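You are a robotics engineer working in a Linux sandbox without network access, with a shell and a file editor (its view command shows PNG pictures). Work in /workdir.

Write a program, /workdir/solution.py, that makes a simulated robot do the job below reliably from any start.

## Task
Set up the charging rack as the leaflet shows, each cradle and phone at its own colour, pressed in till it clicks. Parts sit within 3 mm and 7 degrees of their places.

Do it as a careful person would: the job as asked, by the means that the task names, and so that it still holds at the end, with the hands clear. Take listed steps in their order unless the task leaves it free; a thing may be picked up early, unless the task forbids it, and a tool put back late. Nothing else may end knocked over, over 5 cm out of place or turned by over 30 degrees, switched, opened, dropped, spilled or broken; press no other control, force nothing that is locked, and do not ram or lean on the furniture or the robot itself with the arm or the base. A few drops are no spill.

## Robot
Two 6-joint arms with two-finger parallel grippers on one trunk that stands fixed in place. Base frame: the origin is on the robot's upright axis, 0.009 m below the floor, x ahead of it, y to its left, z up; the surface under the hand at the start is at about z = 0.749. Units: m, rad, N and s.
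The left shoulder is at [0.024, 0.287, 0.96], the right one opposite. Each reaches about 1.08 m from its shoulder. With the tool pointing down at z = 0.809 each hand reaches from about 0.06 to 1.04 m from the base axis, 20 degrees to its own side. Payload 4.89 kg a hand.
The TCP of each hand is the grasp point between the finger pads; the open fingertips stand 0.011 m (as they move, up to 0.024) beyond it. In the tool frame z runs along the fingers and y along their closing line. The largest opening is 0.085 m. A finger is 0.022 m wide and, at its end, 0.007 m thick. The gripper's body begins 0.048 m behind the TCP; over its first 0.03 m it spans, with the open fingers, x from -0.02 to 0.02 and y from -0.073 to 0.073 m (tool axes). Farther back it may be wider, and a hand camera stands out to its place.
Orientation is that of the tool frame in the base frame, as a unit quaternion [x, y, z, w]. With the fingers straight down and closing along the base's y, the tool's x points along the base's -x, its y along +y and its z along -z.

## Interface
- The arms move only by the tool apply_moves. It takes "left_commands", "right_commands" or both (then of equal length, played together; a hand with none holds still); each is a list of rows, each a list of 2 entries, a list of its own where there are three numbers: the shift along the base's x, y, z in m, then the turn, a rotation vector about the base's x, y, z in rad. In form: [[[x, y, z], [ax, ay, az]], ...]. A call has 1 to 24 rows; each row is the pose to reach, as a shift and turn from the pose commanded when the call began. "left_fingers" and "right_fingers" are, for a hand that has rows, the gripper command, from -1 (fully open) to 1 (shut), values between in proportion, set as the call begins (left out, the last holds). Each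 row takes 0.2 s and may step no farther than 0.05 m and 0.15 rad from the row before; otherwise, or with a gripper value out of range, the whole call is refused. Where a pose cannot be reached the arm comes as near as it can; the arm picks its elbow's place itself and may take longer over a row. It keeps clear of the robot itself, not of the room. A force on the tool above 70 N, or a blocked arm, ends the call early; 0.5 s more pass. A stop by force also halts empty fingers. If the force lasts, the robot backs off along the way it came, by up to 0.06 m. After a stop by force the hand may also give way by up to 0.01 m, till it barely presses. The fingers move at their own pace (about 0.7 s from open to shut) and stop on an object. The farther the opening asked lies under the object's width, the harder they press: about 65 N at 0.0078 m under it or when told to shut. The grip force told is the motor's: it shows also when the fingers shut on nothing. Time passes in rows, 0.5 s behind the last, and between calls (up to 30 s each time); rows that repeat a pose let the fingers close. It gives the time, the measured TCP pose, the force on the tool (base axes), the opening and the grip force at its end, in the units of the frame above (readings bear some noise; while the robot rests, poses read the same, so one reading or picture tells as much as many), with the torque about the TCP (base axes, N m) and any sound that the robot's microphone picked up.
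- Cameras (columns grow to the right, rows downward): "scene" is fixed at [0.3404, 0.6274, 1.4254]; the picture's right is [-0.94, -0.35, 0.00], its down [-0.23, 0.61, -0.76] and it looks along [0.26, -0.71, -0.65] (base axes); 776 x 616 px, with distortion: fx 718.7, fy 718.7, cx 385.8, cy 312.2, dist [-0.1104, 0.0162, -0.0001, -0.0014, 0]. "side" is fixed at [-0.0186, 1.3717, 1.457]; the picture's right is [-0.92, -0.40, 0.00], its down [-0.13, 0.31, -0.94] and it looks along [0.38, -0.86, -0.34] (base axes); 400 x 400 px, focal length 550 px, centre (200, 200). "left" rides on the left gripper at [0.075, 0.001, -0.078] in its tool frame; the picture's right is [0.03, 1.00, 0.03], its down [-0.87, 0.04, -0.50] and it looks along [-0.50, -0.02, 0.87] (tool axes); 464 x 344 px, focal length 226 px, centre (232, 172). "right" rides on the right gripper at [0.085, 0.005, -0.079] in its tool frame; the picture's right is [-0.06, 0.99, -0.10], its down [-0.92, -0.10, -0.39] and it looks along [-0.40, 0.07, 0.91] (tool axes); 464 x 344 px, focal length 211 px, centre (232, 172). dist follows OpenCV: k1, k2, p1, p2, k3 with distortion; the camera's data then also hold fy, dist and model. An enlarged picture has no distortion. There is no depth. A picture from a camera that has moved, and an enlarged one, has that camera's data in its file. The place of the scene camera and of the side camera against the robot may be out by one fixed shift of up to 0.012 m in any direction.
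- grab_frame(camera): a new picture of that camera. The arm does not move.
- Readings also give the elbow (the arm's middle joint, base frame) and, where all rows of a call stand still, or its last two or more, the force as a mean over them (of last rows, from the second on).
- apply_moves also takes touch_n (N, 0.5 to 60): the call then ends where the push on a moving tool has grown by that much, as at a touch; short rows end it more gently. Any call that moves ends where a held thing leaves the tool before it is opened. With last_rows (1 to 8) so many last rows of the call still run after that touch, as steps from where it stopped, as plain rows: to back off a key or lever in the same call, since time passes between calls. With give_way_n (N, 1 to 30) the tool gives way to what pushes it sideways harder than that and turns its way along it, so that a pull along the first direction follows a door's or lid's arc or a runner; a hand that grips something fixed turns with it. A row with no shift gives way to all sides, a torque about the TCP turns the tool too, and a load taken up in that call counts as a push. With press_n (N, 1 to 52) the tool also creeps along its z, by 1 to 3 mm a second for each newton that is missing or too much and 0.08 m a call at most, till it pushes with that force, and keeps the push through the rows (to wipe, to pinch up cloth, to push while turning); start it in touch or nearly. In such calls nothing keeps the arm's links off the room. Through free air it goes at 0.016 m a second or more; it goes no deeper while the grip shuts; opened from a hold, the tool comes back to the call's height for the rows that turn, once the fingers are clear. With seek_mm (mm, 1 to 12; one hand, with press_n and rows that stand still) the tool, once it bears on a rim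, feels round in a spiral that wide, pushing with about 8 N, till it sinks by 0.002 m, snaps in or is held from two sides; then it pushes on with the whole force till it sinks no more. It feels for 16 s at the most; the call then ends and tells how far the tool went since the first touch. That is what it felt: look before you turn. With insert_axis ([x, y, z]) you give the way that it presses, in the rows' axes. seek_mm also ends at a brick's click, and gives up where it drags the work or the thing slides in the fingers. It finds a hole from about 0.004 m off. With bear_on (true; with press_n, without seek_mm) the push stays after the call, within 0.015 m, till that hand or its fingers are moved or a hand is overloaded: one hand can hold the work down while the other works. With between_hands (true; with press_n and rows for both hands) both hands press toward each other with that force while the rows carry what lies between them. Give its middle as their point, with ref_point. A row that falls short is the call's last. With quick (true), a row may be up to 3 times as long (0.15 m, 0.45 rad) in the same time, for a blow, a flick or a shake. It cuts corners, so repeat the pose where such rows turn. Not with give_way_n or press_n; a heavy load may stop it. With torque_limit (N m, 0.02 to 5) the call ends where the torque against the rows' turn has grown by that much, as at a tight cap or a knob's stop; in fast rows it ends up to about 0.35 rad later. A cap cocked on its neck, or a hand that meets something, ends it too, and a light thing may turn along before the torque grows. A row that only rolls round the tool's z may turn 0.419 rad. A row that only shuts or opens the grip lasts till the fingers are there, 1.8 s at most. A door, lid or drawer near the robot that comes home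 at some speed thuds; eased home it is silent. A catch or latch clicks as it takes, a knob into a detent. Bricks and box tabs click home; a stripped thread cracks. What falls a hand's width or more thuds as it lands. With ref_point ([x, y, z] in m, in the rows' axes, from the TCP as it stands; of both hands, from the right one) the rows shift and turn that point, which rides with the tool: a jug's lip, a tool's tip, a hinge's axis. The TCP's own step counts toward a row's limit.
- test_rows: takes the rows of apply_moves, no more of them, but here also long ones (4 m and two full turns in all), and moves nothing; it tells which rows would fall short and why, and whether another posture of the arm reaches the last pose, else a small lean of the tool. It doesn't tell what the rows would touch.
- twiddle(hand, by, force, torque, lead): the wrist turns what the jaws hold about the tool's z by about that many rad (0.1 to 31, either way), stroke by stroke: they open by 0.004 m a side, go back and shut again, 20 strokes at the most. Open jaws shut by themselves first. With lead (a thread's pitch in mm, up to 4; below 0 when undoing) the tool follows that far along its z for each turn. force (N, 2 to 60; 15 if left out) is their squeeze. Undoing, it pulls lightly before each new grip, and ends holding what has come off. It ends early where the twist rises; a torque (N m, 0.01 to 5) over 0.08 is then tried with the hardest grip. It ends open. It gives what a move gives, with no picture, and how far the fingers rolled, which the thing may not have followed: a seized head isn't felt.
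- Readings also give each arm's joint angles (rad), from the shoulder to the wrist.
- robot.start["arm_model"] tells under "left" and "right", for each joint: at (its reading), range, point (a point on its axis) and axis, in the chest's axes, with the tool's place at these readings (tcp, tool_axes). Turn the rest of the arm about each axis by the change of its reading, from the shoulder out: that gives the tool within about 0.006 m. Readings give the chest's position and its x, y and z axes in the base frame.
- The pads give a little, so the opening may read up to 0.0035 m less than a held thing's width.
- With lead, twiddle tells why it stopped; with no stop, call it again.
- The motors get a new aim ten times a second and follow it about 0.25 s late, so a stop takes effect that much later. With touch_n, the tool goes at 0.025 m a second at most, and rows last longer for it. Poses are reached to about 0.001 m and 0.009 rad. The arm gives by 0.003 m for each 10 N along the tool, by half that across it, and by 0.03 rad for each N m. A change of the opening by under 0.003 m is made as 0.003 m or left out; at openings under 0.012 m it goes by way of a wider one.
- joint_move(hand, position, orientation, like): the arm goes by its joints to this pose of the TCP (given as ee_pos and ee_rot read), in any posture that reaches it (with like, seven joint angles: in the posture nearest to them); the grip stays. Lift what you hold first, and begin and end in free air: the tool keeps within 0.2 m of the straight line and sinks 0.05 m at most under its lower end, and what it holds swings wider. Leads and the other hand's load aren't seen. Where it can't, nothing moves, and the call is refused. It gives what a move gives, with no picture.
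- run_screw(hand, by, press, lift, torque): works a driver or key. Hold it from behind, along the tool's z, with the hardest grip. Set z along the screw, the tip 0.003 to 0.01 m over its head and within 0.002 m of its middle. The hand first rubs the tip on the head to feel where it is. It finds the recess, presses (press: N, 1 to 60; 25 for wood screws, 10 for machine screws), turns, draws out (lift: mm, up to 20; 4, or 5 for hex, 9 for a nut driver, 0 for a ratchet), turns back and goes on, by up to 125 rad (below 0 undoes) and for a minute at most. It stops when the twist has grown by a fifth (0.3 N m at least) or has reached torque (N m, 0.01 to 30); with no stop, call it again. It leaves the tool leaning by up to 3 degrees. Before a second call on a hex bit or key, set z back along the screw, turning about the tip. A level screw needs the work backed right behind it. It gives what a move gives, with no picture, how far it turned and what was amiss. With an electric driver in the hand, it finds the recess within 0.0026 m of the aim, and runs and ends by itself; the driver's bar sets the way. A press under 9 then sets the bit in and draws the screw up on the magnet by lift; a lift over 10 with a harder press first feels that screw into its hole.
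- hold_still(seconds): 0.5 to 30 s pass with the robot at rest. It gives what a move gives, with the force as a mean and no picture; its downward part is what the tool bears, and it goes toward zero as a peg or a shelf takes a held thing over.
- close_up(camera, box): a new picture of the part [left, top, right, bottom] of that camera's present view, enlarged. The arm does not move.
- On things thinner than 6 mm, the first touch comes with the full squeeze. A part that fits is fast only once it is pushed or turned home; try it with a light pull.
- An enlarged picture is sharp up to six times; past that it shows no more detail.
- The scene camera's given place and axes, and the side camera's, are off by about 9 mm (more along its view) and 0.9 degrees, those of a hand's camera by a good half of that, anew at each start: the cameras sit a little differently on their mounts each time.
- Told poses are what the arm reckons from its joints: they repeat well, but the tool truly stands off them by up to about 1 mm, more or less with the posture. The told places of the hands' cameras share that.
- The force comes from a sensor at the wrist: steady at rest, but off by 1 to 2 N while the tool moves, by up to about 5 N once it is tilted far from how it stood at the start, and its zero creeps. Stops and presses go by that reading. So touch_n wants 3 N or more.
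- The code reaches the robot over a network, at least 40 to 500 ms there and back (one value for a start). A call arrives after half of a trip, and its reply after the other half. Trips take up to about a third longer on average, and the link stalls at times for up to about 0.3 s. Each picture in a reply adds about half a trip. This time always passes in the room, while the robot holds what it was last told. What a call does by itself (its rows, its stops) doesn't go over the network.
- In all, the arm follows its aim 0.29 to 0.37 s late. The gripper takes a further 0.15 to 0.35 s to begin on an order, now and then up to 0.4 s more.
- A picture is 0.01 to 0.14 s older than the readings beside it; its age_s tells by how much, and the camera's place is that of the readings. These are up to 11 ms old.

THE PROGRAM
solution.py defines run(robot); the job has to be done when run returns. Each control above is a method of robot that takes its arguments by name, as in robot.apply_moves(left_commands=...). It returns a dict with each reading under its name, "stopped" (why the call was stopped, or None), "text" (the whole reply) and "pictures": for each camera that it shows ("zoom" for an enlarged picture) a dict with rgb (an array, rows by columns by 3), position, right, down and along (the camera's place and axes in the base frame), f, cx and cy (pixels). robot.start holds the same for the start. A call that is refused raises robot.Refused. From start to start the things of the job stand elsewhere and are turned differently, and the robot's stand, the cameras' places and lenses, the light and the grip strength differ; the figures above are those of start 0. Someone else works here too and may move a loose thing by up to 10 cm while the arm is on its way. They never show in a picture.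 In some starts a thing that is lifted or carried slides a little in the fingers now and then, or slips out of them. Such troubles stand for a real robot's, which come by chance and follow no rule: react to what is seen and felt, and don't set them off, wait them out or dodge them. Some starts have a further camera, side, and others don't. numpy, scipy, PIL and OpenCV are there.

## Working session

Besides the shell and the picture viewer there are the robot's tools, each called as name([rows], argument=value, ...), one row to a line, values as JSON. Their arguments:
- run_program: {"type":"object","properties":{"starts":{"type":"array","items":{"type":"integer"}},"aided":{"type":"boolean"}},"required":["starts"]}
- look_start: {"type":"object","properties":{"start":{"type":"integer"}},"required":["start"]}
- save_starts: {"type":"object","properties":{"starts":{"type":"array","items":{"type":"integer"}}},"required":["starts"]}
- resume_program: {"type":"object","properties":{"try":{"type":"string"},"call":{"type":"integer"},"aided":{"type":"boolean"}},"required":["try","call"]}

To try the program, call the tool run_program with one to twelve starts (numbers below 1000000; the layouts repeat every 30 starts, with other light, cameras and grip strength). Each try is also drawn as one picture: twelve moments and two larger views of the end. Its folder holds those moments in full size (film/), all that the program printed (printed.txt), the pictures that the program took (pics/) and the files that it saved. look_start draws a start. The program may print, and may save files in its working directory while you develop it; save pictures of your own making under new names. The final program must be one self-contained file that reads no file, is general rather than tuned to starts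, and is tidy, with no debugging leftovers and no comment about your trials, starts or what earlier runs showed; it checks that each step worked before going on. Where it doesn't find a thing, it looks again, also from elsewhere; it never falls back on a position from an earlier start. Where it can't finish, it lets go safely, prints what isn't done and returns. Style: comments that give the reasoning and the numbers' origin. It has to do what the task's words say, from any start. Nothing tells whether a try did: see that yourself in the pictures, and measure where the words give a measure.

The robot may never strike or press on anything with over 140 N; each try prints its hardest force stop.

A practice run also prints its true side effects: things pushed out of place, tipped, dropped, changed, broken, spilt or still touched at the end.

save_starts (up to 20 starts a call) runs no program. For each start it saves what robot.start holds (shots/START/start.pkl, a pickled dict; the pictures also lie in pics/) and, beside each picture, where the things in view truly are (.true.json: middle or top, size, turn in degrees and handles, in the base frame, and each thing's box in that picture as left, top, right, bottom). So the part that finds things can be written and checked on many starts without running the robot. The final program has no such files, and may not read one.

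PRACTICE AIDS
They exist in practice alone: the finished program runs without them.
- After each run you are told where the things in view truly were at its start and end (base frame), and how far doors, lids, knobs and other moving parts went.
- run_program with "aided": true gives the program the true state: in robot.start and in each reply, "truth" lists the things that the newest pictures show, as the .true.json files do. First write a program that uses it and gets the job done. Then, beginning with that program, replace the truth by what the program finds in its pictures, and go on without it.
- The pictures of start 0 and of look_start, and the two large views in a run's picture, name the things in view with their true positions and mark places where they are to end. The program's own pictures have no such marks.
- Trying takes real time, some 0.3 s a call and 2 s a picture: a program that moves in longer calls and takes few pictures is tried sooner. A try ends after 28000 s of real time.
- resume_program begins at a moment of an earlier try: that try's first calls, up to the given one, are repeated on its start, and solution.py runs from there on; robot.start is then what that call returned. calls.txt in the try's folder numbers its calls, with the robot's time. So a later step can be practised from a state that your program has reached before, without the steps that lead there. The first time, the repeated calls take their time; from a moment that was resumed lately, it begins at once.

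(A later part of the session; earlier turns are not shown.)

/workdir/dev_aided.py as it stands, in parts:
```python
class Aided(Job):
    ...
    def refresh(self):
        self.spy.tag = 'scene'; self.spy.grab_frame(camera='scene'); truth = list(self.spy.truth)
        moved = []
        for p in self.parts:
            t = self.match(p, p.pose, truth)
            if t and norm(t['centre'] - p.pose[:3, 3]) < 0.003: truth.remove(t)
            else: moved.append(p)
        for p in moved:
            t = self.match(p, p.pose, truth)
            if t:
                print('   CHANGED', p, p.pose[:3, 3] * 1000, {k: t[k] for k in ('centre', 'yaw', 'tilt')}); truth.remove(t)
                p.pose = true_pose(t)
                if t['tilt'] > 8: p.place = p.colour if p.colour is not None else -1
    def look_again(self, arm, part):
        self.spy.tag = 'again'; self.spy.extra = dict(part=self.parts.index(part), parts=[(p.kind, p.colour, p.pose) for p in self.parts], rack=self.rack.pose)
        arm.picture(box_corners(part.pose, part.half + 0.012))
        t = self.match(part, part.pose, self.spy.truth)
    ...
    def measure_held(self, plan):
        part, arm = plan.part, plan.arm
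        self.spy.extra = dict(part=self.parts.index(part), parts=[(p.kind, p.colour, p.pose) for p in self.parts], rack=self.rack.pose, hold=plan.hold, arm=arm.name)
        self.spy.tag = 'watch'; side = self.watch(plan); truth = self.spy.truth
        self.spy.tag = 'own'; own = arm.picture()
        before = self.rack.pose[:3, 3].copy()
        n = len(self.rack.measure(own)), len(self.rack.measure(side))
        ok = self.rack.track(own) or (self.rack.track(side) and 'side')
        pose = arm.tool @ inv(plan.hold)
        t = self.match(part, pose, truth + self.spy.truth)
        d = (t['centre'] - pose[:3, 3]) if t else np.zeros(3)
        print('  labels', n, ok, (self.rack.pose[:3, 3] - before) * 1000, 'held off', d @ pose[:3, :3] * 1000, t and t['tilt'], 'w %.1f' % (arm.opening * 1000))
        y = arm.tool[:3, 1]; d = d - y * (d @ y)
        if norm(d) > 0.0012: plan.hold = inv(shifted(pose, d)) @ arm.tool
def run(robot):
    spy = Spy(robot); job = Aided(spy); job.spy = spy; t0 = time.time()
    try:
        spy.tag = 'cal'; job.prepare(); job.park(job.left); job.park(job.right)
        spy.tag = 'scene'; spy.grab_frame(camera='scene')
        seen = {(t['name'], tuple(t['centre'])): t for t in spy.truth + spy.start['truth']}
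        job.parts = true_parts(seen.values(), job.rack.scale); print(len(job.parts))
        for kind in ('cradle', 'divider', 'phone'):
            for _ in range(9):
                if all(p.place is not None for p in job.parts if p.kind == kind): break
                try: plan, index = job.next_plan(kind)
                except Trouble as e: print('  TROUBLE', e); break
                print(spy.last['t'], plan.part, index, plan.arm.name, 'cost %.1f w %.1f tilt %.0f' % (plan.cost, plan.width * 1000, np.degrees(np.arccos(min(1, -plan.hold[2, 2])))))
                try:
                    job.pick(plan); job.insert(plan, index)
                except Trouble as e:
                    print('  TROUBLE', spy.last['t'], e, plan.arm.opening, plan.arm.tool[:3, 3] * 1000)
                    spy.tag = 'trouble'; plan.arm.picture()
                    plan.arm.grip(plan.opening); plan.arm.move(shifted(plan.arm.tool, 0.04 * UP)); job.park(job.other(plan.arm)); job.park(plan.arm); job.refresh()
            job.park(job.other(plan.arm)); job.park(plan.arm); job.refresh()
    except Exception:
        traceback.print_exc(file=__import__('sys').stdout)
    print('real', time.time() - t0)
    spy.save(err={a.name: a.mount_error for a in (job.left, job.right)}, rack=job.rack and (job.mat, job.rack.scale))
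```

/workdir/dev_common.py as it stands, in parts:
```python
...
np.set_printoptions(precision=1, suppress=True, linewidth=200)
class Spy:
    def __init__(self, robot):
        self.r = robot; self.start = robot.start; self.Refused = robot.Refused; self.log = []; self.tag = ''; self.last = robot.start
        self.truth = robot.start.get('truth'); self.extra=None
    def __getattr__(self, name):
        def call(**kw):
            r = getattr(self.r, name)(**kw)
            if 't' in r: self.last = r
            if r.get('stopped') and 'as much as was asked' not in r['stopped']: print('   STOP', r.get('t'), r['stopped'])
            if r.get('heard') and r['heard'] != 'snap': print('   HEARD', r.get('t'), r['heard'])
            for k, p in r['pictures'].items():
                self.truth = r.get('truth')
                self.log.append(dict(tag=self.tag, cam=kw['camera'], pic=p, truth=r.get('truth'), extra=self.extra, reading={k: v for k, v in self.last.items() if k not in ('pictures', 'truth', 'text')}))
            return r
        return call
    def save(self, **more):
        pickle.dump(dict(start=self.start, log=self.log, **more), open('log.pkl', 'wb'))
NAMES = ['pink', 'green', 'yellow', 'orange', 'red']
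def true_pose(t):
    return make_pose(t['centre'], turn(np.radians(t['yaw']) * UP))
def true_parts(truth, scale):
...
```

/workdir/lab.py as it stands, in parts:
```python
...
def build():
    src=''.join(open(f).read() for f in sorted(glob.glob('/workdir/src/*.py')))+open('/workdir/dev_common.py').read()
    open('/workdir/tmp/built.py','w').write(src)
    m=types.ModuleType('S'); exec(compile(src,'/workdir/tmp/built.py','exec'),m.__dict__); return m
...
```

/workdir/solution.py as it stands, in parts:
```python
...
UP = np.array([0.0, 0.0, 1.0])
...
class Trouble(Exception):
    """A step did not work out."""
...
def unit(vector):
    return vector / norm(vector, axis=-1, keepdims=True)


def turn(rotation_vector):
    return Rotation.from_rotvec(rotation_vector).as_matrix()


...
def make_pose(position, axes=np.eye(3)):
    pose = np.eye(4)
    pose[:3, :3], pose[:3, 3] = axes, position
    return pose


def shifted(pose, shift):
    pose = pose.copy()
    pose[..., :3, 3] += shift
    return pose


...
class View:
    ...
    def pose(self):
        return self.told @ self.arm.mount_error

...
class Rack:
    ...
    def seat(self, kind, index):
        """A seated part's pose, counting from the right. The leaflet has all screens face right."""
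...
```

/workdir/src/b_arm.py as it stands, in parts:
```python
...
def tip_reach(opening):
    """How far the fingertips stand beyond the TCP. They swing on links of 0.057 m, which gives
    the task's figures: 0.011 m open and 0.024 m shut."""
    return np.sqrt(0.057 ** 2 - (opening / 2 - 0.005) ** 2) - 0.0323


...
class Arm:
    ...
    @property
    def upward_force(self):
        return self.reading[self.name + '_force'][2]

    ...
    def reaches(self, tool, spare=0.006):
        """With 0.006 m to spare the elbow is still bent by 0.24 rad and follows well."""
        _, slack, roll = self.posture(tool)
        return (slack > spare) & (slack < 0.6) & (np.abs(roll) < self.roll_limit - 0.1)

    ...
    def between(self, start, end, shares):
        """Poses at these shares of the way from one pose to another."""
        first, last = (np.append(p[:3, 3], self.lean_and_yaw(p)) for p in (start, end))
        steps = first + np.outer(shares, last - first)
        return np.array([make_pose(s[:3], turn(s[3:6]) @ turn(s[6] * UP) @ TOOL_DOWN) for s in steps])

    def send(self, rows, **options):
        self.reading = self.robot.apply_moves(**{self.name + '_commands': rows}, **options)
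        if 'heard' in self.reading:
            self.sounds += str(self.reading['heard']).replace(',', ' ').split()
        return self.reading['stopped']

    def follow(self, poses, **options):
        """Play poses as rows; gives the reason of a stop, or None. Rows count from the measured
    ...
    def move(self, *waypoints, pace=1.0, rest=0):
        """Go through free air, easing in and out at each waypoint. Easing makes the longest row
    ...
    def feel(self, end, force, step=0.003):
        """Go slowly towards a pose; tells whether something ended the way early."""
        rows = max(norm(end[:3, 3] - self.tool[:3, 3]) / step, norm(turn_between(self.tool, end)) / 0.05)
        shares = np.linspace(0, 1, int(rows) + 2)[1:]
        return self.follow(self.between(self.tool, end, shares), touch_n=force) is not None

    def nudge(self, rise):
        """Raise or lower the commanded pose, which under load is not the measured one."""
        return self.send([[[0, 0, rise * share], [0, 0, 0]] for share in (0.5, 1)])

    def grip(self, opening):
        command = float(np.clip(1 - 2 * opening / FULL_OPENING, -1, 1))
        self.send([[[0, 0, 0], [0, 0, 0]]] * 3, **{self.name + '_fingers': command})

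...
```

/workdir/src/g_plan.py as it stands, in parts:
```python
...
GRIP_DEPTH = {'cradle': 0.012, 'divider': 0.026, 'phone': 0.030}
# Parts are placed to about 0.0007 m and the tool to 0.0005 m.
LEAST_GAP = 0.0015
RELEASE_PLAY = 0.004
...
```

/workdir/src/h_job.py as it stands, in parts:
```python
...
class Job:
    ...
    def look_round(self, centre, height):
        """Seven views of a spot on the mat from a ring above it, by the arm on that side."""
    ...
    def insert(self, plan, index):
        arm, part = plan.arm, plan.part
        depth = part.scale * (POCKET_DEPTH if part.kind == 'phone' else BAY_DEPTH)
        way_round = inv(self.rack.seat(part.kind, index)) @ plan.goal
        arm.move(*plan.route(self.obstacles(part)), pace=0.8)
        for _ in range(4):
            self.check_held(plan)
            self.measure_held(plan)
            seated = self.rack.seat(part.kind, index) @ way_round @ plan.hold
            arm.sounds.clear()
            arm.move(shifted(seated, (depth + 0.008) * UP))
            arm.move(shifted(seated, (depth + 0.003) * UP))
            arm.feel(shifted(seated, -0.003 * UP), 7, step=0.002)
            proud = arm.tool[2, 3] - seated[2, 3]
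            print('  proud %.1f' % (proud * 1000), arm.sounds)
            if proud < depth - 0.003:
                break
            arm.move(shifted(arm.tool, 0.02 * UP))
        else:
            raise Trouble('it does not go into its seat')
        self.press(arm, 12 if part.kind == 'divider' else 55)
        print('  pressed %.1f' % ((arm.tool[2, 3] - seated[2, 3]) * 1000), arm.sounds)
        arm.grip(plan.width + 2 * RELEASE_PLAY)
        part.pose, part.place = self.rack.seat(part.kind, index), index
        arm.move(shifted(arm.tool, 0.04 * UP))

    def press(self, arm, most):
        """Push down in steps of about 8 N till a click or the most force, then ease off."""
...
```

```bash
cd /workdir && python3 - <<'EOF'
s=open('src/b_arm.py').read()
s=s.replace('''    def upward_force(self):
        return self.reading[self.name + '_force'][2]''','''    def force(self):
        return np.array(self.reading[self.name + '_force'])

    @property
    def clicked(self):
        """A latch snaps as it takes and pops as it lets go."""
        return [sound for sound in self.sounds if sound in ('snap', 'pop')][-1:] == ['snap']''')
old=s[s.index("    def nudge(self"):s.index("    def grip(self")]
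new='''    def press(self, most, way):
        """Push down in steps of about 5 N till a click, the most force or the end of the way, then
        take the load off. The arm gives sideways as well, so each step also eases that force."""
        start, idle, sent = self.tool[:3, 3], self.force, np.zeros(3)
        for _ in range(20):
            load = self.force - idle
            if self.clicked or load[2] > most or start[2] - self.tool[2, 3] > way:
                break
            step = 0.00015 * load * (1, 1, 0) - 0.0023 * UP
            if self.send([[(share * step).tolist(), [0, 0, 0]] for share in (0.5, 1)]):
                return  # a stop takes the load off by itself
            sent += step
        back = self.tool[:3, 3] - start - sent
        debug('  pressed', self.force - idle, (self.tool[:3, 3] - start) * 1000, sent * 1000, self.sounds)
        self.send([[(share * back).tolist(), [0, 0, 0]] for share in (0.3, 0.6, 0.9)])

    def rise(self, height):
        """Lift the empty hand. Leaving a thing that both fingers touched stops a move once."""
        end = shifted(self.tool, height * UP)
        for _ in range(2):
            if not self.follow(self.between(self.tool, end, np.linspace(0, 1, 6)[1:] ** 2)):
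                return

'''
s=s.replace(old,new)
open('src/b_arm.py','w').write(s)
s=open('src/h_job.py').read()
s=s[:s.index("        self.press(arm, 12")]+'''        arm.press(PUSH_IN_GRIP[part.kind], proud + 0.001)
        arm.grip(plan.width + 2 * RELEASE_PLAY)
        part.pose, part.place = self.rack.seat(part.kind, index), index
        arm.rise(GRIP_DEPTH[part.kind] + 0.012)
        if part.kind != 'divider' and not arm.clicked:
            self.press_home(arm, part)

    def press_home(self, arm, part):
        """Press on the middle of a part's top with the fingertips till it clicks."""
        opening = 0.012 if part.kind == 'cradle' else 0  # a tip on each side of a cradle's pocket
        arm.grip(opening)
        closing = unit(arm.tool[:3, 1] * (1, 1, 0))
        for tilt in np.radians([0, 15, -15, 30, -30, 45, -45]):
            fingers = turn(tilt * closing) @ -UP
            tips = part.pose[:3, 3] + (part.half[2] + 0.011 * abs(np.sin(tilt))) * UP
            tool = make_pose(tips - tip_reach(opening) * fingers,
                             np.column_stack([np.cross(closing, fingers), closing, fingers]))
            if arm.reaches(shifted(tool, 0.012 * UP), 0.015):
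                break
        else:
            raise Trouble('it is out of reach for pressing')
        arm.move(shifted(tool, 0.012 * UP))
        arm.feel(shifted(tool, -0.003 * UP), 5, step=0.002)
        debug('  touch %.1f' % ((arm.tool[2, 3] - tool[2, 3]) * 1000), 'tilt', np.degrees(tilt))
        arm.press(56, 0.007)
        arm.rise(0.02)


'''
s=s.replace("print('  proud","debug('  proud")
open('src/h_job.py','w').write(s)
s=open('src/g_plan.py').read()
s=s.replace("# Parts are placed to","PUSH_IN_GRIP = {'cradle': 8, 'divider': 8, 'phone': 26}\n# Parts are placed to")
open('src/g_plan.py','w').write(s)
s=open('dev_common.py').read()
s=s.replace("class Spy:","_out = []\ndef debug(*a):\n    _out.append(' '.join(str(x) for x in a))\nclass Spy:")
s=s.replace("print('   STOP'","debug('   STOP'").replace("print('   HEARD'","debug('   HEARD'")
s=s.replace("    def save(self, **more):\n","    def save(self, **more):\n        open('debug.txt', 'w').write('\\n'.join(_out) + '\\n')\n")
s=s.replace("            if 't' in r: self.last = r\n","            if 't' in r: self.last = r\n            self.calls.append((name, kw, {k: v for k, v in r.items() if k not in ('pictures', 'truth')}))\n").replace("self.log = [];","self.log = []; self.calls = [];").replace("log=self.log,","log=self.log, calls=self.calls,")
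open('dev_common.py','w').write(s)
s=open('dev_aided.py').read()
s=s.replace("print(","debug(").replace("traceback.print_exc(file=__import__('sys').stdout)","debug(traceback.format_exc()); print('EXC')")
s=s.replace('''                p.pose = true_pose(t)
''','''                p.pose = true_pose(t)
                if t['centre'][2] > 0.7 and p.place is None:
                    self.spy.extra = dict(part=self.parts.index(p), parts=[(q.kind, q.colour, q.pose) for q in self.parts], rack=self.rack.pose, t=t)
                    self.spy.tag = 'after%d' % self.spy.last['t']; self.look_round(np.array([*t['centre'][:2], self.mat[2, 3]]), 0.06)
''')
s=s.replace("plan.arm.move(shifted(plan.arm.tool, 0.04 * UP))","plan.arm.rise(0.04)")
s=s.replace("if norm(d) > 0.0012","if norm(d) > 0.0009")
open('dev_aided.py','w').write(s)
EOF
cat > mk.sh <<'EOF'
#!/bin/sh
# usage: mk.sh [dev file]  -> solution.py   (without a dev file, the debug lines are left out)
cd /workdir
if [ -n "$1" ]; then cat src/*.py dev_common.py "$1" > solution.py; else cat src/*.py | grep -v '^ *debug(' > solution.py; fi
python3 -c "import ast;ast.parse(open('solution.py').read())"
EOF
./mk.sh dev_aided.py
```

```text
(no output)
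```

run_program(starts=[0,2,3,4,5,6,7,8,9,10,11,12], aided=true)

```text
start 0: the program ran to its end; ended at 996 s after 476 calls; force stops 0; side effects: none; picture: runs/013_start0/film.png
truly, at the start (base frame, m): grey divider middle [0.509, 0.177, 0.783], turned -174.0 degrees; grey divider middle [0.539, 0.186, 0.783], turned 168.0 degrees; grey divider middle [0.57, 0.191, 0.783], turned 163.0 degrees; grey divider middle [0.625, 0.181, 0.783], turned 127.0 degrees; grey divider middle [0.667, 0.159, 0.783], turned 168.0 degrees; grey divider middle [0.72, 0.144, 0.783], turned 169.0 degrees; red cradle middle [0.476, -0.017, 0.766], turned 79.0 degrees; red phone middle [0.516, -0.262, 0.817], turned 57.0 degrees; orange cradle middle [0.472, -0.093, 0.766], turned -117.0 degrees; orange phone middle [0.564, -0.267, 0.817], turned 168.0 degrees; yellow cradle middle [0.455, -0.142, 0.766], turned -125.0 degrees; yellow phone middle [0.461, -0.245, 0.817], turned -12.0 degrees; green cradle middle [0.501, 0.103, 0.766], turned -98.0 degrees; green phone middle [0.41, -0.234, 0.817], turned -58.0 degrees; pink cradle middle [0.499, 0.034, 0.766], turned 75.0 degrees; pink phone middle [0.626, -0.276, 0.817], turned -96.0 degrees
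truly, at the end (base frame, m): grey divider middle [0.65, 0.057, 0.794], turned -102.0 degrees; grey divider middle [0.641, 0.012, 0.794], turned 78.0 degrees; grey divider middle [0.632, -0.033, 0.794], turned 78.0 degrees; grey divider middle [0.604, -0.167, 0.794], turned 78.0 degrees; grey divider middle [0.623, -0.077, 0.794], turned 78.0 degrees; grey divider middle [0.613, -0.122, 0.794], turned -102.0 degrees; red cradle middle [0.646, 0.034, 0.777], turned 78.0 degrees; red phone middle [0.646, 0.034, 0.84], turned -102.0 degrees; orange cradle middle [0.637, -0.01, 0.777], turned -102.0 degrees; orange phone middle [0.637, -0.01, 0.84], turned -102.0 degrees; yellow cradle middle [0.627, -0.055, 0.777], turned -102.0 degrees; yellow phone middle [0.627, -0.055, 0.84], turned -102.0 degrees; green cradle middle [0.618, -0.1, 0.777], turned -102.0 degrees; green phone middle [0.618, -0.1, 0.84], turned -102.0 degrees; pink cradle middle [0.608, -0.145, 0.777], turned 78.0 degrees; pink phone middle [0.608, -0.145, 0.84], turned -102.0 degrees

start 2: the program ran to its end; ended at 832 s after 439 calls; force stops 0; side effects: none; picture: runs/013_start2/film.png
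truly, at the start (base frame, m): grey divider middle [0.48, 0.212, 0.777], turned 145.0 degrees; grey divider middle [0.527, 0.199, 0.777], turned -178.0 degrees; grey divider middle [0.573, 0.227, 0.777], turned -142.0 degrees; grey divider middle [0.634, 0.213, 0.777], turned -173.0 degrees; grey divider middle [0.682, 0.231, 0.777], turned -179.0 degrees; grey divider middle [0.703, 0.255, 0.777], turned -168.0 degrees; red cradle middle [0.525, 0.129, 0.76], turned 103.0 degrees; red phone middle [0.634, -0.217, 0.812], turned -50.0 degrees; orange cradle middle [0.558, -0.056, 0.76], turned 100.0 degrees; orange phone middle [0.678, -0.224, 0.812], turned 3.0 degrees; yellow cradle middle [0.534, 0.05, 0.76], turned -85.0 degrees; yellow phone middle [0.8, -0.168, 0.812], turned 95.0 degrees; green cradle middle [0.566, -0.132, 0.76], turned 58.0 degrees; green phone middle [0.742, -0.189, 0.812], turned -125.0 degrees; pink cradle middle [0.572, -0.001, 0.76], turned 81.0 degrees; pink phone middle [0.568, -0.224, 0.812], turned -158.0 degrees
truly, at the end (base frame, m): grey divider middle [0.729, -0.036, 0.788], turned 102.0 degrees; grey divider middle [0.709, 0.054, 0.788], turned -78.0 degrees; grey divider middle [0.738, -0.081, 0.788], turned -78.0 degrees; grey divider middle [0.718, 0.009, 0.788], turned -78.0 degrees; grey divider middle [0.699, 0.099, 0.788], turned -78.0 degrees; grey divider middle [0.688, 0.144, 0.788], turned -78.0 degrees; red cradle middle [0.693, 0.121, 0.771], turned 102.0 degrees; red phone middle [0.693, 0.121, 0.835], turned -78.0 degrees; orange cradle middle [0.703, 0.076, 0.771], turned 102.0 degrees; orange phone middle [0.703, 0.076, 0.835], turned -78.0 degrees; yellow cradle middle [0.713, 0.031, 0.771], turned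 -77.0 degrees; yellow phone middle [0.713, 0.031, 0.835], turned -78.0 degrees; green cradle middle [0.723, -0.014, 0.771], turned 103.0 degrees; green phone middle [0.723, -0.014, 0.835], turned -78.0 degrees; pink cradle middle [0.733, -0.059, 0.771], turned 102.0 degrees; pink phone middle [0.733, -0.059, 0.835], turned -78.0 degrees

start 3: the program ran to its end; ended at 926 s after 469 calls; force stops 0; side effects: none; picture: runs/013_start3/film.png
truly, at the start (base frame, m): grey divider middle [0.631, 0.015, 0.784], turned 120.0 degrees; grey divider middle [0.693, 0.017, 0.784], turned 134.0 degrees; grey divider middle [0.722, -0.01, 0.784], turned 155.0 degrees; grey divider middle [0.776, -0.009, 0.784], turned -51.0 degrees; grey divider middle [0.824, -0.007, 0.784], turned -50.0 degrees; grey divider middle [0.863, -0.027, 0.784], turned 168.0 degrees; red cradle middle [0.616, -0.259, 0.767], turned -126.0 degrees; red phone middle [0.714, -0.45, 0.819], turned 83.0 degrees; orange cradle middle [0.605, -0.314, 0.767], turned 36.0 degrees; orange phone middle [0.766, -0.461, 0.819], turned 167.0 degrees; yellow cradle middle [0.644, -0.068, 0.767], turned -65.0 degrees; yellow phone middle [0.61, -0.428, 0.819], turned 129.0 degrees; green cradle middle [0.674, -0.205, 0.767], turned 107.0 degrees; green phone middle [0.662, -0.439, 0.819], turned -12.0 degrees; pink cradle middle [0.622, -0.145, 0.767], turned 66.0 degrees; pink phone middle [0.538, -0.411, 0.819], turned 161.0 degrees
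truly, at the end (base frame, m): grey divider middle [0.756, -0.351, 0.796], turned 78.0 degrees; grey divider middle [0.775, -0.26, 0.796], turned 78.0 degrees; grey divider middle [0.795, -0.169, 0.796], turned 78.0 degrees; grey divider middle [0.766, -0.305, 0.796], turned -102.0 degrees; grey divider middle [0.785, -0.214, 0.796], turned -102.0 degrees; grey divider middle [0.804, -0.124, 0.796], turned -102.0 degrees; red cradle middle [0.799, -0.146, 0.778], turned -102.0 degrees; red phone middle [0.799, -0.146, 0.842], turned -102.0 degrees; orange cradle middle [0.789, -0.192, 0.778], turned 78.0 degrees; orange phone middle [0.789, -0.192, 0.842], turned -102.0 degrees; yellow cradle middle [0.78, -0.237, 0.778], turned -102.0 degrees; yellow phone middle [0.78, -0.237, 0.842], turned -103.0 degrees; green cradle middle [0.77, -0.282, 0.778], turned 78.0 degrees; green phone middle [0.77, -0.282, 0.842], turned -102.0 degrees; pink cradle middle [0.761, -0.328, 0.778], turned 78.0 degrees; pink phone middle [0.761, -0.328, 0.842], turned -102.0 degrees

start 4: the program ran to its end; ended at 762 s after 398 calls; force stops 0; side effects: none; picture: runs/013_start4/film.png
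truly, at the start (base frame, m): grey divider middle [0.424, 0.219, 0.784], turned 141.0 degrees; grey divider middle [0.473, 0.233, 0.784], turned 141.0 degrees; grey divider middle [0.51, 0.211, 0.784], turned -178.0 degrees; grey divider middle [0.538, 0.224, 0.784], turned 177.0 degrees; grey divider middle [0.603, 0.232, 0.784], turned -44.0 degrees; grey divider middle [0.654, 0.215, 0.784], turned 177.0 degrees; red cradle middle [0.44, 0.001, 0.767], turned -91.0 degrees; red phone middle [0.441, -0.231, 0.818], turned 2.0 degrees; orange cradle middle [0.43, 0.05, 0.767], turned 80.0 degrees; orange phone middle [0.661, -0.22, 0.818], turned -47.0 degrees; yellow cradle middle [0.445, 0.117, 0.767], turned 85.0 degrees; yellow phone middle [0.599, -0.226, 0.818], turned 132.0 degrees; green cradle middle [0.44, -0.135, 0.767], turned -15.0 degrees; green phone middle [0.541, -0.223, 0.818], turned 111.0 degrees; pink cradle middle [0.469, -0.042, 0.767], turned 100.0 degrees; pink phone middle [0.494, -0.229, 0.818], turned -178.0 degrees
truly, at the end (base frame, m): grey divider middle [0.611, -0.029, 0.795], turned 92.0 degrees; grey divider middle [0.613, -0.075, 0.795], turned 92.0 degrees; grey divider middle [0.606, 0.109, 0.795], turned -88.0 degrees; grey divider middle [0.608, 0.063, 0.795], turned -88.0 degrees; grey divider middle [0.614, -0.121, 0.795], turned -88.0 degrees; grey divider middle [0.61, 0.017, 0.795], turned -88.0 degrees; red cradle middle [0.607, 0.086, 0.778], turned -88.0 degrees; red phone middle [0.607, 0.086, 0.841], turned -88.0 degrees; orange cradle middle [0.609, 0.04, 0.778], turned 92.0 degrees; orange phone middle [0.609, 0.04, 0.841], turned -88.0 degrees; yellow cradle middle [0.61, -0.006, 0.778], turned 92.0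 degrees; yellow phone middle [0.61, -0.006, 0.841], turned -88.0 degrees; green cradle middle [0.612, -0.052, 0.778], turned 92.0 degrees; green phone middle [0.612, -0.052, 0.841], turned -88.0 degrees; pink cradle middle [0.613, -0.097, 0.778], turned 92.0 degrees; pink phone middle [0.613, -0.097, 0.841], turned -88.0 degrees

start 5: the program ran to its end; ended at 823 s after 411 calls; force stops 0; side effects: none; picture: runs/013_start5/film.png
truly, at the start (base frame, m): grey divider middle [0.675, 0.285, 0.774], turned -36.0 degrees; grey divider middle [0.717, 0.288, 0.774], turned -176.0 degrees; grey divider middle [0.76, 0.291, 0.774], turned -134.0 degrees; grey divider middle [0.803, 0.295, 0.774], turned 41.0 degrees; grey divider middle [0.846, 0.298, 0.774], turned -176.0 degrees; grey divider middle [0.889, 0.301, 0.774], turned -37.0 degrees; red cradle middle [0.713, -0.059, 0.758], turned -83.0 degrees; red phone middle [0.698, -0.155, 0.808], turned -173.0 degrees; orange cradle middle [0.694, 0.186, 0.758], turned 75.0 degrees; orange phone middle [0.866, -0.131, 0.808], turned -126.0 degrees; yellow cradle middle [0.72, 0.139, 0.758], turned 90.0 degrees; yellow phone middle [0.823, -0.136, 0.808], turned 58.0 degrees; green cradle middle [0.734, 0.068, 0.758], turned 77.0 degrees; green phone middle [0.917, -0.127, 0.808], turned -176.0 degrees; pink cradle middle [0.716, 0.007, 0.758], turned -84.0 degrees; pink phone middle [0.763, -0.145, 0.808], turned 74.0 degrees
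truly, at the end (base frame, m): grey divider middle [0.867, 0.106, 0.786], turned -86.0 degrees; grey divider middle [0.863, 0.151, 0.786], turned -85.0 degrees; grey divider middle [0.877, -0.027, 0.786], turned -85.0 degrees; grey divider middle [0.874, 0.017, 0.786], turned 95.0 degrees; grey divider middle [0.859, 0.196, 0.786], turned -86.0 degrees; grey divider middle [0.871, 0.061, 0.786], turned -86.0 degrees; red cradle middle [0.861, 0.174, 0.769], turned 95.0 degrees; red phone middle [0.861, 0.174, 0.831], turned -85.0 degrees; orange cradle middle [0.865, 0.129, 0.769], turned 94.0 degrees; orange phone middle [0.865, 0.129, 0.831], turned -86.0 degrees; yellow cradle middle [0.868, 0.084, 0.769], turned 94.0 degrees; yellow phone middle [0.868, 0.084, 0.831], turned -86.0 degrees; green cradle middle [0.872, 0.039, 0.769], turned 95.0 degrees; green phone middle [0.872, 0.039, 0.831], turned -85.0 degrees; pink cradle middle [0.875, -0.005, 0.769], turned -85.0 degrees; pink phone middle [0.875, -0.005, 0.831], turned -86.0 degrees

start 6: the program ran to its end; ended at 703 s after 390 calls; force stops 0; side effects: none; picture: runs/013_start6/film.png
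truly, at the start (base frame, m): grey divider middle [0.444, 0.212, 0.778], turned -120.0 degrees; grey divider middle [0.492, 0.208, 0.778], turned -171.0 degrees; grey divider middle [0.536, 0.215, 0.778], turned 148.0 degrees; grey divider middle [0.579, 0.221, 0.778], turned -171.0 degrees; grey divider middle [0.601, 0.245, 0.778], turned -157.0 degrees; grey divider middle [0.67, 0.246, 0.778], turned -115.0 degrees; red cradle middle [0.547, -0.013, 0.761], turned 116.0 degrees; red phone middle [0.625, -0.216, 0.812], turned 145.0 degrees; orange cradle middle [0.532, -0.142, 0.761], turned 96.0 degrees; orange phone middle [0.736, -0.202, 0.812], turned -79.0 degrees; yellow cradle middle [0.509, -0.062, 0.761], turned 83.0 degrees; yellow phone middle [0.574, -0.224, 0.812], turned -171.0 degrees; green cradle middle [0.501, 0.11, 0.761], turned 99.0 degrees; green phone middle [0.507, -0.226, 0.812], turned -71.0 degrees; pink cradle middle [0.517, 0.044, 0.761], turned 77.0 degrees; pink phone middle [0.677, -0.207, 0.812], turned 9.0 degrees
truly, at the end (base frame, m): grey divider middle [0.679, -0.101, 0.79], turned -81.0 degrees; grey divider middle [0.659, 0.034, 0.79], turned -81.0 degrees; grey divider middle [0.666, -0.011, 0.79], turned 99.0 degrees; grey divider middle [0.651, 0.079, 0.79], turned -81.0 degrees; grey divider middle [0.644, 0.124, 0.79], turned -81.0 degrees; grey divider middle [0.672, -0.057, 0.79], turned -81.0 degrees; red cradle middle [0.647, 0.102, 0.772], turned 99.0 degrees; red phone middle [0.647, 0.102, 0.836], turned -81.0 degrees; orange cradle middle [0.655, 0.057, 0.772], turned 100.0 degrees; orange phone middle [0.655, 0.057, 0.836], turned -81.0 degrees; yellow cradle middle [0.662, 0.011, 0.772], turned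 99.0 degrees; yellow phone middle [0.662, 0.011, 0.836], turned -81.0 degrees; green cradle middle [0.669, -0.034, 0.772], turned 99.0 degrees; green phone middle [0.669, -0.034, 0.836], turned -81.0 degrees; pink cradle middle [0.676, -0.079, 0.772], turned 99.0 degrees; pink phone middle [0.676, -0.079, 0.836], turned -81.0 degrees

start 7: the program ran to its end; ended at 897 s after 509 calls; force stops 0; side effects: none; picture: runs/013_start7/film.png
truly, at the start (base frame, m): grey divider middle [0.358, 0.182, 0.773], turned -155.0 degrees; grey divider middle [0.394, 0.203, 0.773], turned 52.0 degrees; grey divider middle [0.437, 0.209, 0.773], turned -173.0 degrees; grey divider middle [0.485, 0.221, 0.773], turned 162.0 degrees; grey divider middle [0.515, 0.204, 0.773], turned -169.0 degrees; grey divider middle [0.549, 0.229, 0.773], turned -159.0 degrees; red cradle middle [0.401, -0.052, 0.756], turned -111.0 degrees; red phone middle [0.405, -0.228, 0.807], turned 110.0 degrees; orange cradle middle [0.4, 0.005, 0.756], turned 82.0 degrees; orange phone middle [0.569, -0.207, 0.807], turned 128.0 degrees; yellow cradle middle [0.396, -0.126, 0.756], turned -110.0 degrees; yellow phone middle [0.511, -0.223, 0.807], turned -173.0 degrees; green cradle middle [0.364, 0.095, 0.756], turned -94.0 degrees; green phone middle [0.615, -0.211, 0.807], turned -34.0 degrees; pink cradle middle [0.397, 0.052, 0.756], turned -81.0 degrees; pink phone middle [0.459, -0.23, 0.807], turned -173.0 degrees
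truly, at the end (base frame, m): grey divider middle [0.566, -0.065, 0.784], turned -83.0 degrees; grey divider middle [0.571, -0.111, 0.784], turned 97.0 degrees; grey divider middle [0.55, 0.071, 0.784], turned -83.0 degrees; grey divider middle [0.544, 0.116, 0.784], turned 97.0 degrees; grey divider middle [0.555, 0.025, 0.784], turned -83.0 degrees; grey divider middle [0.56, -0.02, 0.784], turned -83.0 degrees; red cradle middle [0.547, 0.094, 0.767], turned -83.0 degrees; red phone middle [0.547, 0.094, 0.83], turned -83.0 degrees; orange cradle middle [0.552, 0.048, 0.767], turned 97.0 degrees; orange phone middle [0.552, 0.048, 0.83], turned -83.0 degrees; yellow cradle middle [0.557, 0.003, 0.767], turned -83.0 degrees; yellow phone middle [0.557, 0.003, 0.83], turned -83.0 degrees; green cradle middle [0.563, -0.042, 0.767], turned -83.0 degrees; green phone middle [0.563, -0.042, 0.83], turned -83.0 degrees; pink cradle middle [0.568, -0.088, 0.767], turned -83.0 degrees; pink phone middle [0.568, -0.088, 0.83], turned -83.0 degrees

start 8: the program ran to its end; ended at 912 s after 445 calls; force stops 0; side effects: none; picture: runs/013_start8/film.png
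truly, at the start (base frame, m): grey divider middle [0.595, 0.218, 0.77], turned -133.0 degrees; grey divider middle [0.638, 0.224, 0.77], turned -172.0 degrees; grey divider middle [0.68, 0.23, 0.77], turned -172.0 degrees; grey divider middle [0.721, 0.245, 0.77], turned -132.0 degrees; grey divider middle [0.765, 0.241, 0.77], turned -129.0 degrees; grey divider middle [0.808, 0.247, 0.77], turned -116.0 degrees; red cradle middle [0.647, 0.018, 0.754], turned -97.0 degrees; red phone middle [0.809, -0.186, 0.804], turned 144.0 degrees; orange cradle middle [0.674, -0.115, 0.754], turned -68.0 degrees; orange phone middle [0.642, -0.213, 0.804], turned 140.0 degrees; yellow cradle middle [0.658, -0.044, 0.754], turned -82.0 degrees; yellow phone middle [0.758, -0.193, 0.804], turned 109.0 degrees; green cradle middle [0.628, 0.067, 0.754], turned 105.0 degrees; green phone middle [0.707, -0.199, 0.804], turned 144.0 degrees; pink cradle middle [0.631, 0.145, 0.754], turned -66.0 degrees; pink phone middle [0.86, -0.179, 0.804], turned 8.0 degrees
truly, at the end (base frame, m): grey divider middle [0.808, -0.038, 0.782], turned -82.0 degrees; grey divider middle [0.803, 0.007, 0.782], turned -82.0 degrees; grey divider middle [0.796, 0.051, 0.782], turned -83.0 degrees; grey divider middle [0.784, 0.14, 0.782], turned -82.0 degrees; grey divider middle [0.79, 0.096, 0.782], turned -82.0 degrees; grey divider middle [0.814, -0.082, 0.782], turned -82.0 degrees; red cradle middle [0.787, 0.118, 0.765], turned -82.0 degrees; red phone middle [0.787, 0.118, 0.827], turned -82.0 degrees; orange cradle middle [0.793, 0.074, 0.765], turned -82.0 degrees; orange phone middle [0.793, 0.074, 0.827], turned -82.0 degrees; yellow cradle middle [0.799, 0.029, 0.765], turned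 -82.0 degrees; yellow phone middle [0.799, 0.029, 0.827], turned -82.0 degrees; green cradle middle [0.805, -0.015, 0.765], turned 97.0 degrees; green phone middle [0.805, -0.015, 0.827], turned -83.0 degrees; pink cradle middle [0.811, -0.059, 0.765], turned -82.0 degrees; pink phone middle [0.811, -0.059, 0.827], turned -82.0 degrees

start 9: the program ran to its end; ended at 831 s after 436 calls; force stops 0; side effects: none; picture: runs/013_start9/film.png
truly, at the start (base frame, m): grey divider middle [0.5, 0.203, 0.775], turned 161.0 degrees; grey divider middle [0.562, 0.182, 0.775], turned 168.0 degrees; grey divider middle [0.588, 0.174, 0.775], turned 174.0 degrees; grey divider middle [0.647, 0.164, 0.775], turned 34.0 degrees; grey divider middle [0.69, 0.154, 0.775], turned 168.0 degrees; grey divider middle [0.732, 0.145, 0.775], turned -55.0 degrees; red cradle middle [0.468, -0.135, 0.758], turned -98.0 degrees; red phone middle [0.419, -0.222, 0.809], turned -4.0 degrees; orange cradle middle [0.511, 0.089, 0.758], turned 68.0 degrees; orange phone middle [0.465, -0.241, 0.809], turned 165.0 degrees; yellow cradle middle [0.483, -0.046, 0.758], turned 88.0 degrees; yellow phone middle [0.643, -0.29, 0.809], turned -142.0 degrees; green cradle middle [0.488, 0.024, 0.758], turned -92.0 degrees; green phone middle [0.587, -0.275, 0.809], turned 57.0 degrees; pink cradle middle [0.467, -0.087, 0.758], turned 82.0 degrees; pink phone middle [0.536, -0.257, 0.809], turned -143.0 degrees
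truly, at the end (base frame, m): grey divider middle [0.645, -0.081, 0.786], turned 78.0 degrees; grey divider middle [0.674, 0.052, 0.786], turned 78.0 degrees; grey divider middle [0.665, 0.007, 0.786], turned -102.0 degrees; grey divider middle [0.627, -0.171, 0.786], turned 78.0 degrees; grey divider middle [0.655, -0.037, 0.786], turned 78.0 degrees; grey divider middle [0.637, -0.126, 0.786], turned -102.0 degrees; red cradle middle [0.669, 0.03, 0.769], turned -102.0 degrees; red phone middle [0.669, 0.03, 0.831], turned -102.0 degrees; orange cradle middle [0.66, -0.015, 0.769], turned 78.0 degrees; orange phone middle [0.66, -0.015, 0.831], turned -102.0 degrees; yellow cradle middle [0.65, -0.059, 0.769], turned 78.0 degrees; yellow phone middle [0.65, -0.059, 0.831], turned -102.0 degrees; green cradle middle [0.641, -0.104, 0.769], turned -102.0 degrees; green phone middle [0.641, -0.104, 0.831], turned -102.0 degrees; pink cradle middle [0.632, -0.148, 0.769], turned 78.0 degrees; pink phone middle [0.632, -0.148, 0.831], turned -102.0 degrees

start 10: the program ran to its end; ended at 930 s after 476 calls; force stops 0; side effects: none; picture: runs/013_start10/film.png
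truly, at the start (base frame, m): grey divider middle [0.416, 0.179, 0.783], turned -136.0 degrees; grey divider middle [0.459, 0.19, 0.783], turned 63.0 degrees; grey divider middle [0.501, 0.201, 0.783], turned -165.0 degrees; grey divider middle [0.545, 0.232, 0.783], turned 167.0 degrees; grey divider middle [0.602, 0.213, 0.783], turned -163.0 degrees; grey divider middle [0.619, 0.233, 0.783], turned -166.0 degrees; red cradle middle [0.494, -0.091, 0.766], turned 91.0 degrees; red phone middle [0.625, -0.213, 0.817], turned -112.0 degrees; orange cradle middle [0.469, 0.019, 0.766], turned 111.0 degrees; orange phone middle [0.686, -0.203, 0.817], turned 15.0 degrees; yellow cradle middle [0.522, -0.15, 0.766], turned 92.0 degrees; yellow phone middle [0.515, -0.262, 0.817], turned -165.0 degrees; green cradle middle [0.464, 0.085, 0.766], turned 108.0 degrees; green phone middle [0.579, -0.222, 0.817], turned -104.0 degrees; pink cradle middle [0.48, -0.042, 0.766], turned 108.0 degrees; pink phone middle [0.737, -0.19, 0.817], turned 63.0 degrees
truly, at the end (base frame, m): grey divider middle [0.665, -0.053, 0.795], turned -75.0 degrees; grey divider middle [0.677, -0.097, 0.795], turned 105.0 degrees; grey divider middle [0.654, -0.009, 0.795], turned -75.0 degrees; grey divider middle [0.642, 0.036, 0.795], turned 105.0 degrees; grey divider middle [0.626, 0.099, 0.794], turned -104.0 degrees; grey divider middle [0.625, 0.096, 0.791], turned -142.0 degrees; red cradle middle [0.625, 0.102, 0.777], turned 105.0 degrees; red phone middle [0.624, 0.104, 0.859], turned -75.0 degrees; orange cradle middle [0.636, 0.058, 0.777], turned 105.0 degrees; orange phone middle [0.636, 0.058, 0.84], turned -76.0 degrees; yellow cradle middle [0.648, 0.014, 0.777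], turned 105.0 degrees; yellow phone middle [0.648, 0.014, 0.84], turned -76.0 degrees; green cradle middle [0.66, -0.031, 0.777], turned 105.0 degrees; green phone middle [0.66, -0.031, 0.84], turned -76.0 degrees; pink cradle middle [0.671, -0.075, 0.777], turned 104.0 degrees; pink phone middle [0.671, -0.075, 0.84], turned -75.0 degrees

start 11: the program ran to its end; ended at 790 s after 418 calls; force stops 0; side effects: none; picture: runs/013_start11/film.png
truly, at the start (base frame, m): grey divider middle [0.357, 0.192, 0.768], turned -170.0 degrees; grey divider middle [0.397, 0.211, 0.768], turned -126.0 degrees; grey divider middle [0.442, 0.208, 0.768], turned -170.0 degrees; grey divider middle [0.485, 0.216, 0.768], turned -122.0 degrees; grey divider middle [0.528, 0.223, 0.768], turned -170.0 degrees; grey divider middle [0.575, 0.235, 0.768], turned 52.0 degrees; red cradle middle [0.41, -0.072, 0.751], turned 114.0 degrees; red phone middle [0.654, -0.195, 0.802], turned -84.0 degrees; orange cradle middle [0.424, -0.016, 0.751], turned 123.0 degrees; orange phone middle [0.593, -0.205, 0.802], turned -170.0 degrees; yellow cradle middle [0.413, 0.024, 0.751], turned 118.0 degrees; yellow phone middle [0.44, -0.233, 0.802], turned 53.0 degrees; green cradle middle [0.403, 0.112, 0.751], turned 103.0 degrees; green phone middle [0.536, -0.213, 0.802], turned -117.0 degrees; pink cradle middle [0.433, -0.131, 0.751], turned -28.0 degrees; pink phone middle [0.491, -0.224, 0.802], turned -170.0 degrees
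truly, at the end (base frame, m): grey divider middle [0.569, 0.033, 0.779], turned -80.0 degrees; grey divider middle [0.585, -0.055, 0.779], turned -79.0 degrees; grey divider middle [0.561, 0.078, 0.779], turned -79.0 degrees; grey divider middle [0.593, -0.1, 0.779], turned -79.0 degrees; grey divider middle [0.552, 0.122, 0.779], turned -79.0 degrees; grey divider middle [0.577, -0.011, 0.779], turned 100.0 degrees; red cradle middle [0.556, 0.1, 0.762], turned 101.0 degrees; red phone middle [0.556, 0.1, 0.825], turned -80.0 degrees; orange cradle middle [0.564, 0.056, 0.762], turned 100.0 degrees; orange phone middle [0.564, 0.056, 0.825], turned -80.0 degrees; yellow cradle middle [0.573, 0.011, 0.762], turned -79.0 degrees; yellow phone middle [0.573, 0.011, 0.825], turned -79.0 degrees; green cradle middle [0.581, -0.033, 0.762], turned 101.0 degrees; green phone middle [0.581, -0.033, 0.825], turned -80.0 degrees; pink cradle middle [0.589, -0.078, 0.762], turned -79.0 degrees; pink phone middle [0.589, -0.078, 0.825], turned -79.0 degrees

start 12: the program ran to its end; ended at 1000 s after 479 calls; force stops 0; side effects: none; picture: runs/013_start12/film.png
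truly, at the start (base frame, m): grey divider middle [0.728, 0.267, 0.781], turned 29.0 degrees; grey divider middle [0.786, 0.239, 0.781], turned 179.0 degrees; grey divider middle [0.814, 0.251, 0.781], turned 16.0 degrees; grey divider middle [0.85, 0.271, 0.781], turned 33.0 degrees; grey divider middle [0.899, 0.248, 0.781], turned 178.0 degrees; grey divider middle [0.951, 0.221, 0.781], turned -175.0 degrees; red cradle middle [0.76, 0.03, 0.764], turned 102.0 degrees; red phone middle [0.698, -0.168, 0.815], turned 62.0 degrees; orange cradle middle [0.718, -0.082, 0.764], turned -73.0 degrees; orange phone middle [0.912, -0.19, 0.815], turned 131.0 degrees; yellow cradle middle [0.751, -0.03, 0.764], turned 82.0 degrees; yellow phone middle [0.746, -0.163, 0.815], turned 172.0 degrees; green cradle middle [0.728, 0.136, 0.764], turned 81.0 degrees; green phone middle [0.869, -0.18, 0.815], turned 178.0 degrees; pink cradle middle [0.748, 0.069, 0.764], turned 96.0 degrees; pink phone middle [0.818, -0.178, 0.815], turned 125.0 degrees
truly, at the end (base frame, m): grey divider middle [0.892, -0.076, 0.792], turned 88.0 degrees; grey divider middle [0.897, 0.055, 0.792], turned 88.0 degrees; grey divider middle [0.793, 0.24, 0.764], turned 88.0 degrees; grey divider middle [0.893, -0.034, 0.792], turned 88.0 degrees; grey divider middle [0.895, 0.01, 0.792], turned -92.0 degrees; grey divider middle [0.899, 0.1, 0.792], turned -92.0 degrees; red cradle middle [0.899, 0.122, 0.776], turned 88.0 degrees; red phone middle [0.899, 0.122, 0.837], turned -92.0 degrees; orange cradle middle [0.898, 0.078, 0.776], turned -92.0 degrees; orange phone middle [0.885, -0.144, 0.779], turned -92.0 degrees; yellow cradle middle [0.896, 0.033, 0.776], turned 88.0 degrees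; yellow phone middle [0.896, 0.033, 0.837], turned -92.0 degrees; green cradle middle [0.894, -0.012, 0.776], turned 88.0 degrees; green phone middle [0.894, -0.012, 0.837], turned -92.0 degrees; pink cradle middle [0.893, -0.056, 0.776], turned -92.0 degrees; pink phone middle [0.893, -0.056, 0.837], turned -92.0 degrees
```

```bash
cd /workdir; for s in 0 2 3 4 5 6 7 8 9 10 11 12; do echo "== $s $(grep -c proud runs/013_start$s/debug.txt) $(tail -1 runs/013_start$s/debug.txt)"; grep -E "STOP|HEARD|TROUBLE|CHANGED|Error" runs/013_start$s/debug.txt | sed 's/the commanded pose is now the measured one//; s/stopped in row//; s/.size.: [^]]*\], //; s/.foot_top_z.*//' | cut -c1-170; done
```

```text
== 0 19 real 879.5756592750549
== 2 19 real 696.3880665302277
== 3 16 real 825.9007565975189
   STOP 339.4  3 (right hand): the held thing left the tool; 
== 4 16 real 605.6958508491516
  TROUBLE 91.1 MOVED {'name': 'yellow cradle', 'centre': [0.426, 0.093, 0.767], 'yaw': 81.0, 'tilt': 0, 
   CHANGED cradle for bay 3 from the right [445. 117. 767.] {'centre': [0.426, 0.093, 0.767], 'yaw': 81.0, 'tilt': 0}
== 5 17 real 676.3176655769348
== 6 20 real 586.9199512004852
== 7 20 real 783.1042191982269
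  TROUBLE 289.8 it does not go into its seat 0.0224 [550.7 -44.2 820.4]
   CHANGED cradle for bay 2 from the right [364.  95. 756.] {'centre': [0.562, -0.043, 0.768], 'yaw': -83.0, 'tilt': 0}
== 8 17 real 772.7552943229675
   STOP 146.0  3 (right hand): the held thing left the tool; 
== 9 17 real 712.2161767482758
== 10 25 real 773.499153137207
  TROUBLE 494.3 it does not go into its seat 0.076 [631.3  77.8 839.7]
   CHANGED divider [619. 233. 783.] {'centre': [0.626, 0.092, 0.791], 'yaw': 105.0, 'tilt': 57}
  TROUBLE 579.4 it does not go into its seat 0.076 [631.3  78.8 847.8]
   CHANGED divider [602. 213. 783.] {'centre': [0.627, 0.093, 0.796], 'yaw': 105.0, 'tilt': 55}
  TROUBLE 861.4 it does not go into its seat 0.0083 [624.  101.7 935.9]
   CHANGED divider [627.  93. 796.] {'centre': [0.625, 0.096, 0.791], 'yaw': -142.0, 'tilt': 90}
   CHANGED divider [626.  92. 791.] {'centre': [0.626, 0.099, 0.794], 'yaw': -104.0, 'tilt': 90}
   CHANGED phone for bay 5 from the right [ 625. -213.  817.] {'centre': [0.624, 0.104, 0.859], 'yaw': -75.0, 'tilt': 0}
  TROUBLE no phone can be taken to its seat
== 11 17 real 681.3791332244873
== 12 20 real 789.2429354190826
   STOP 541.7  6 (left hand): the held thing left the tool; 
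  TROUBLE 541.7  6 (left hand): the held thing left the tool;  0.0 [815.7 250.3 868.4]
   CHANGED divider [814. 251. 781.] {'centre': [0.793, 0.24, 0.764], 'yaw': 88.0, 'tilt': 84}
  TROUBLE 634.8 it does not go into its seat 0.0036 [893.4  99.5 847.3]
   CHANGED divider [951. 221. 781.] {'centre': [0.898, 0.097, 0.792], 'yaw': -92.0, 'tilt': 7}
   STOP 959.4  6 (right hand): the held thing left the tool; 
  TROUBLE 959.4  6 (right hand): the held thing left the tool;  0.0 [ 910.7 -121.5  902.7]
   CHANGED divider [890.8 -79.4 792.4] {'centre': [0.892, -0.076, 0.792], 'yaw': 88.0, 'tilt': 6}
   CHANGED phone for bay 4 from the right [ 912. -190.  815.] {'centre': [0.885, -0.144, 0.779], 'yaw': -92.0, 'tilt': 93}
```

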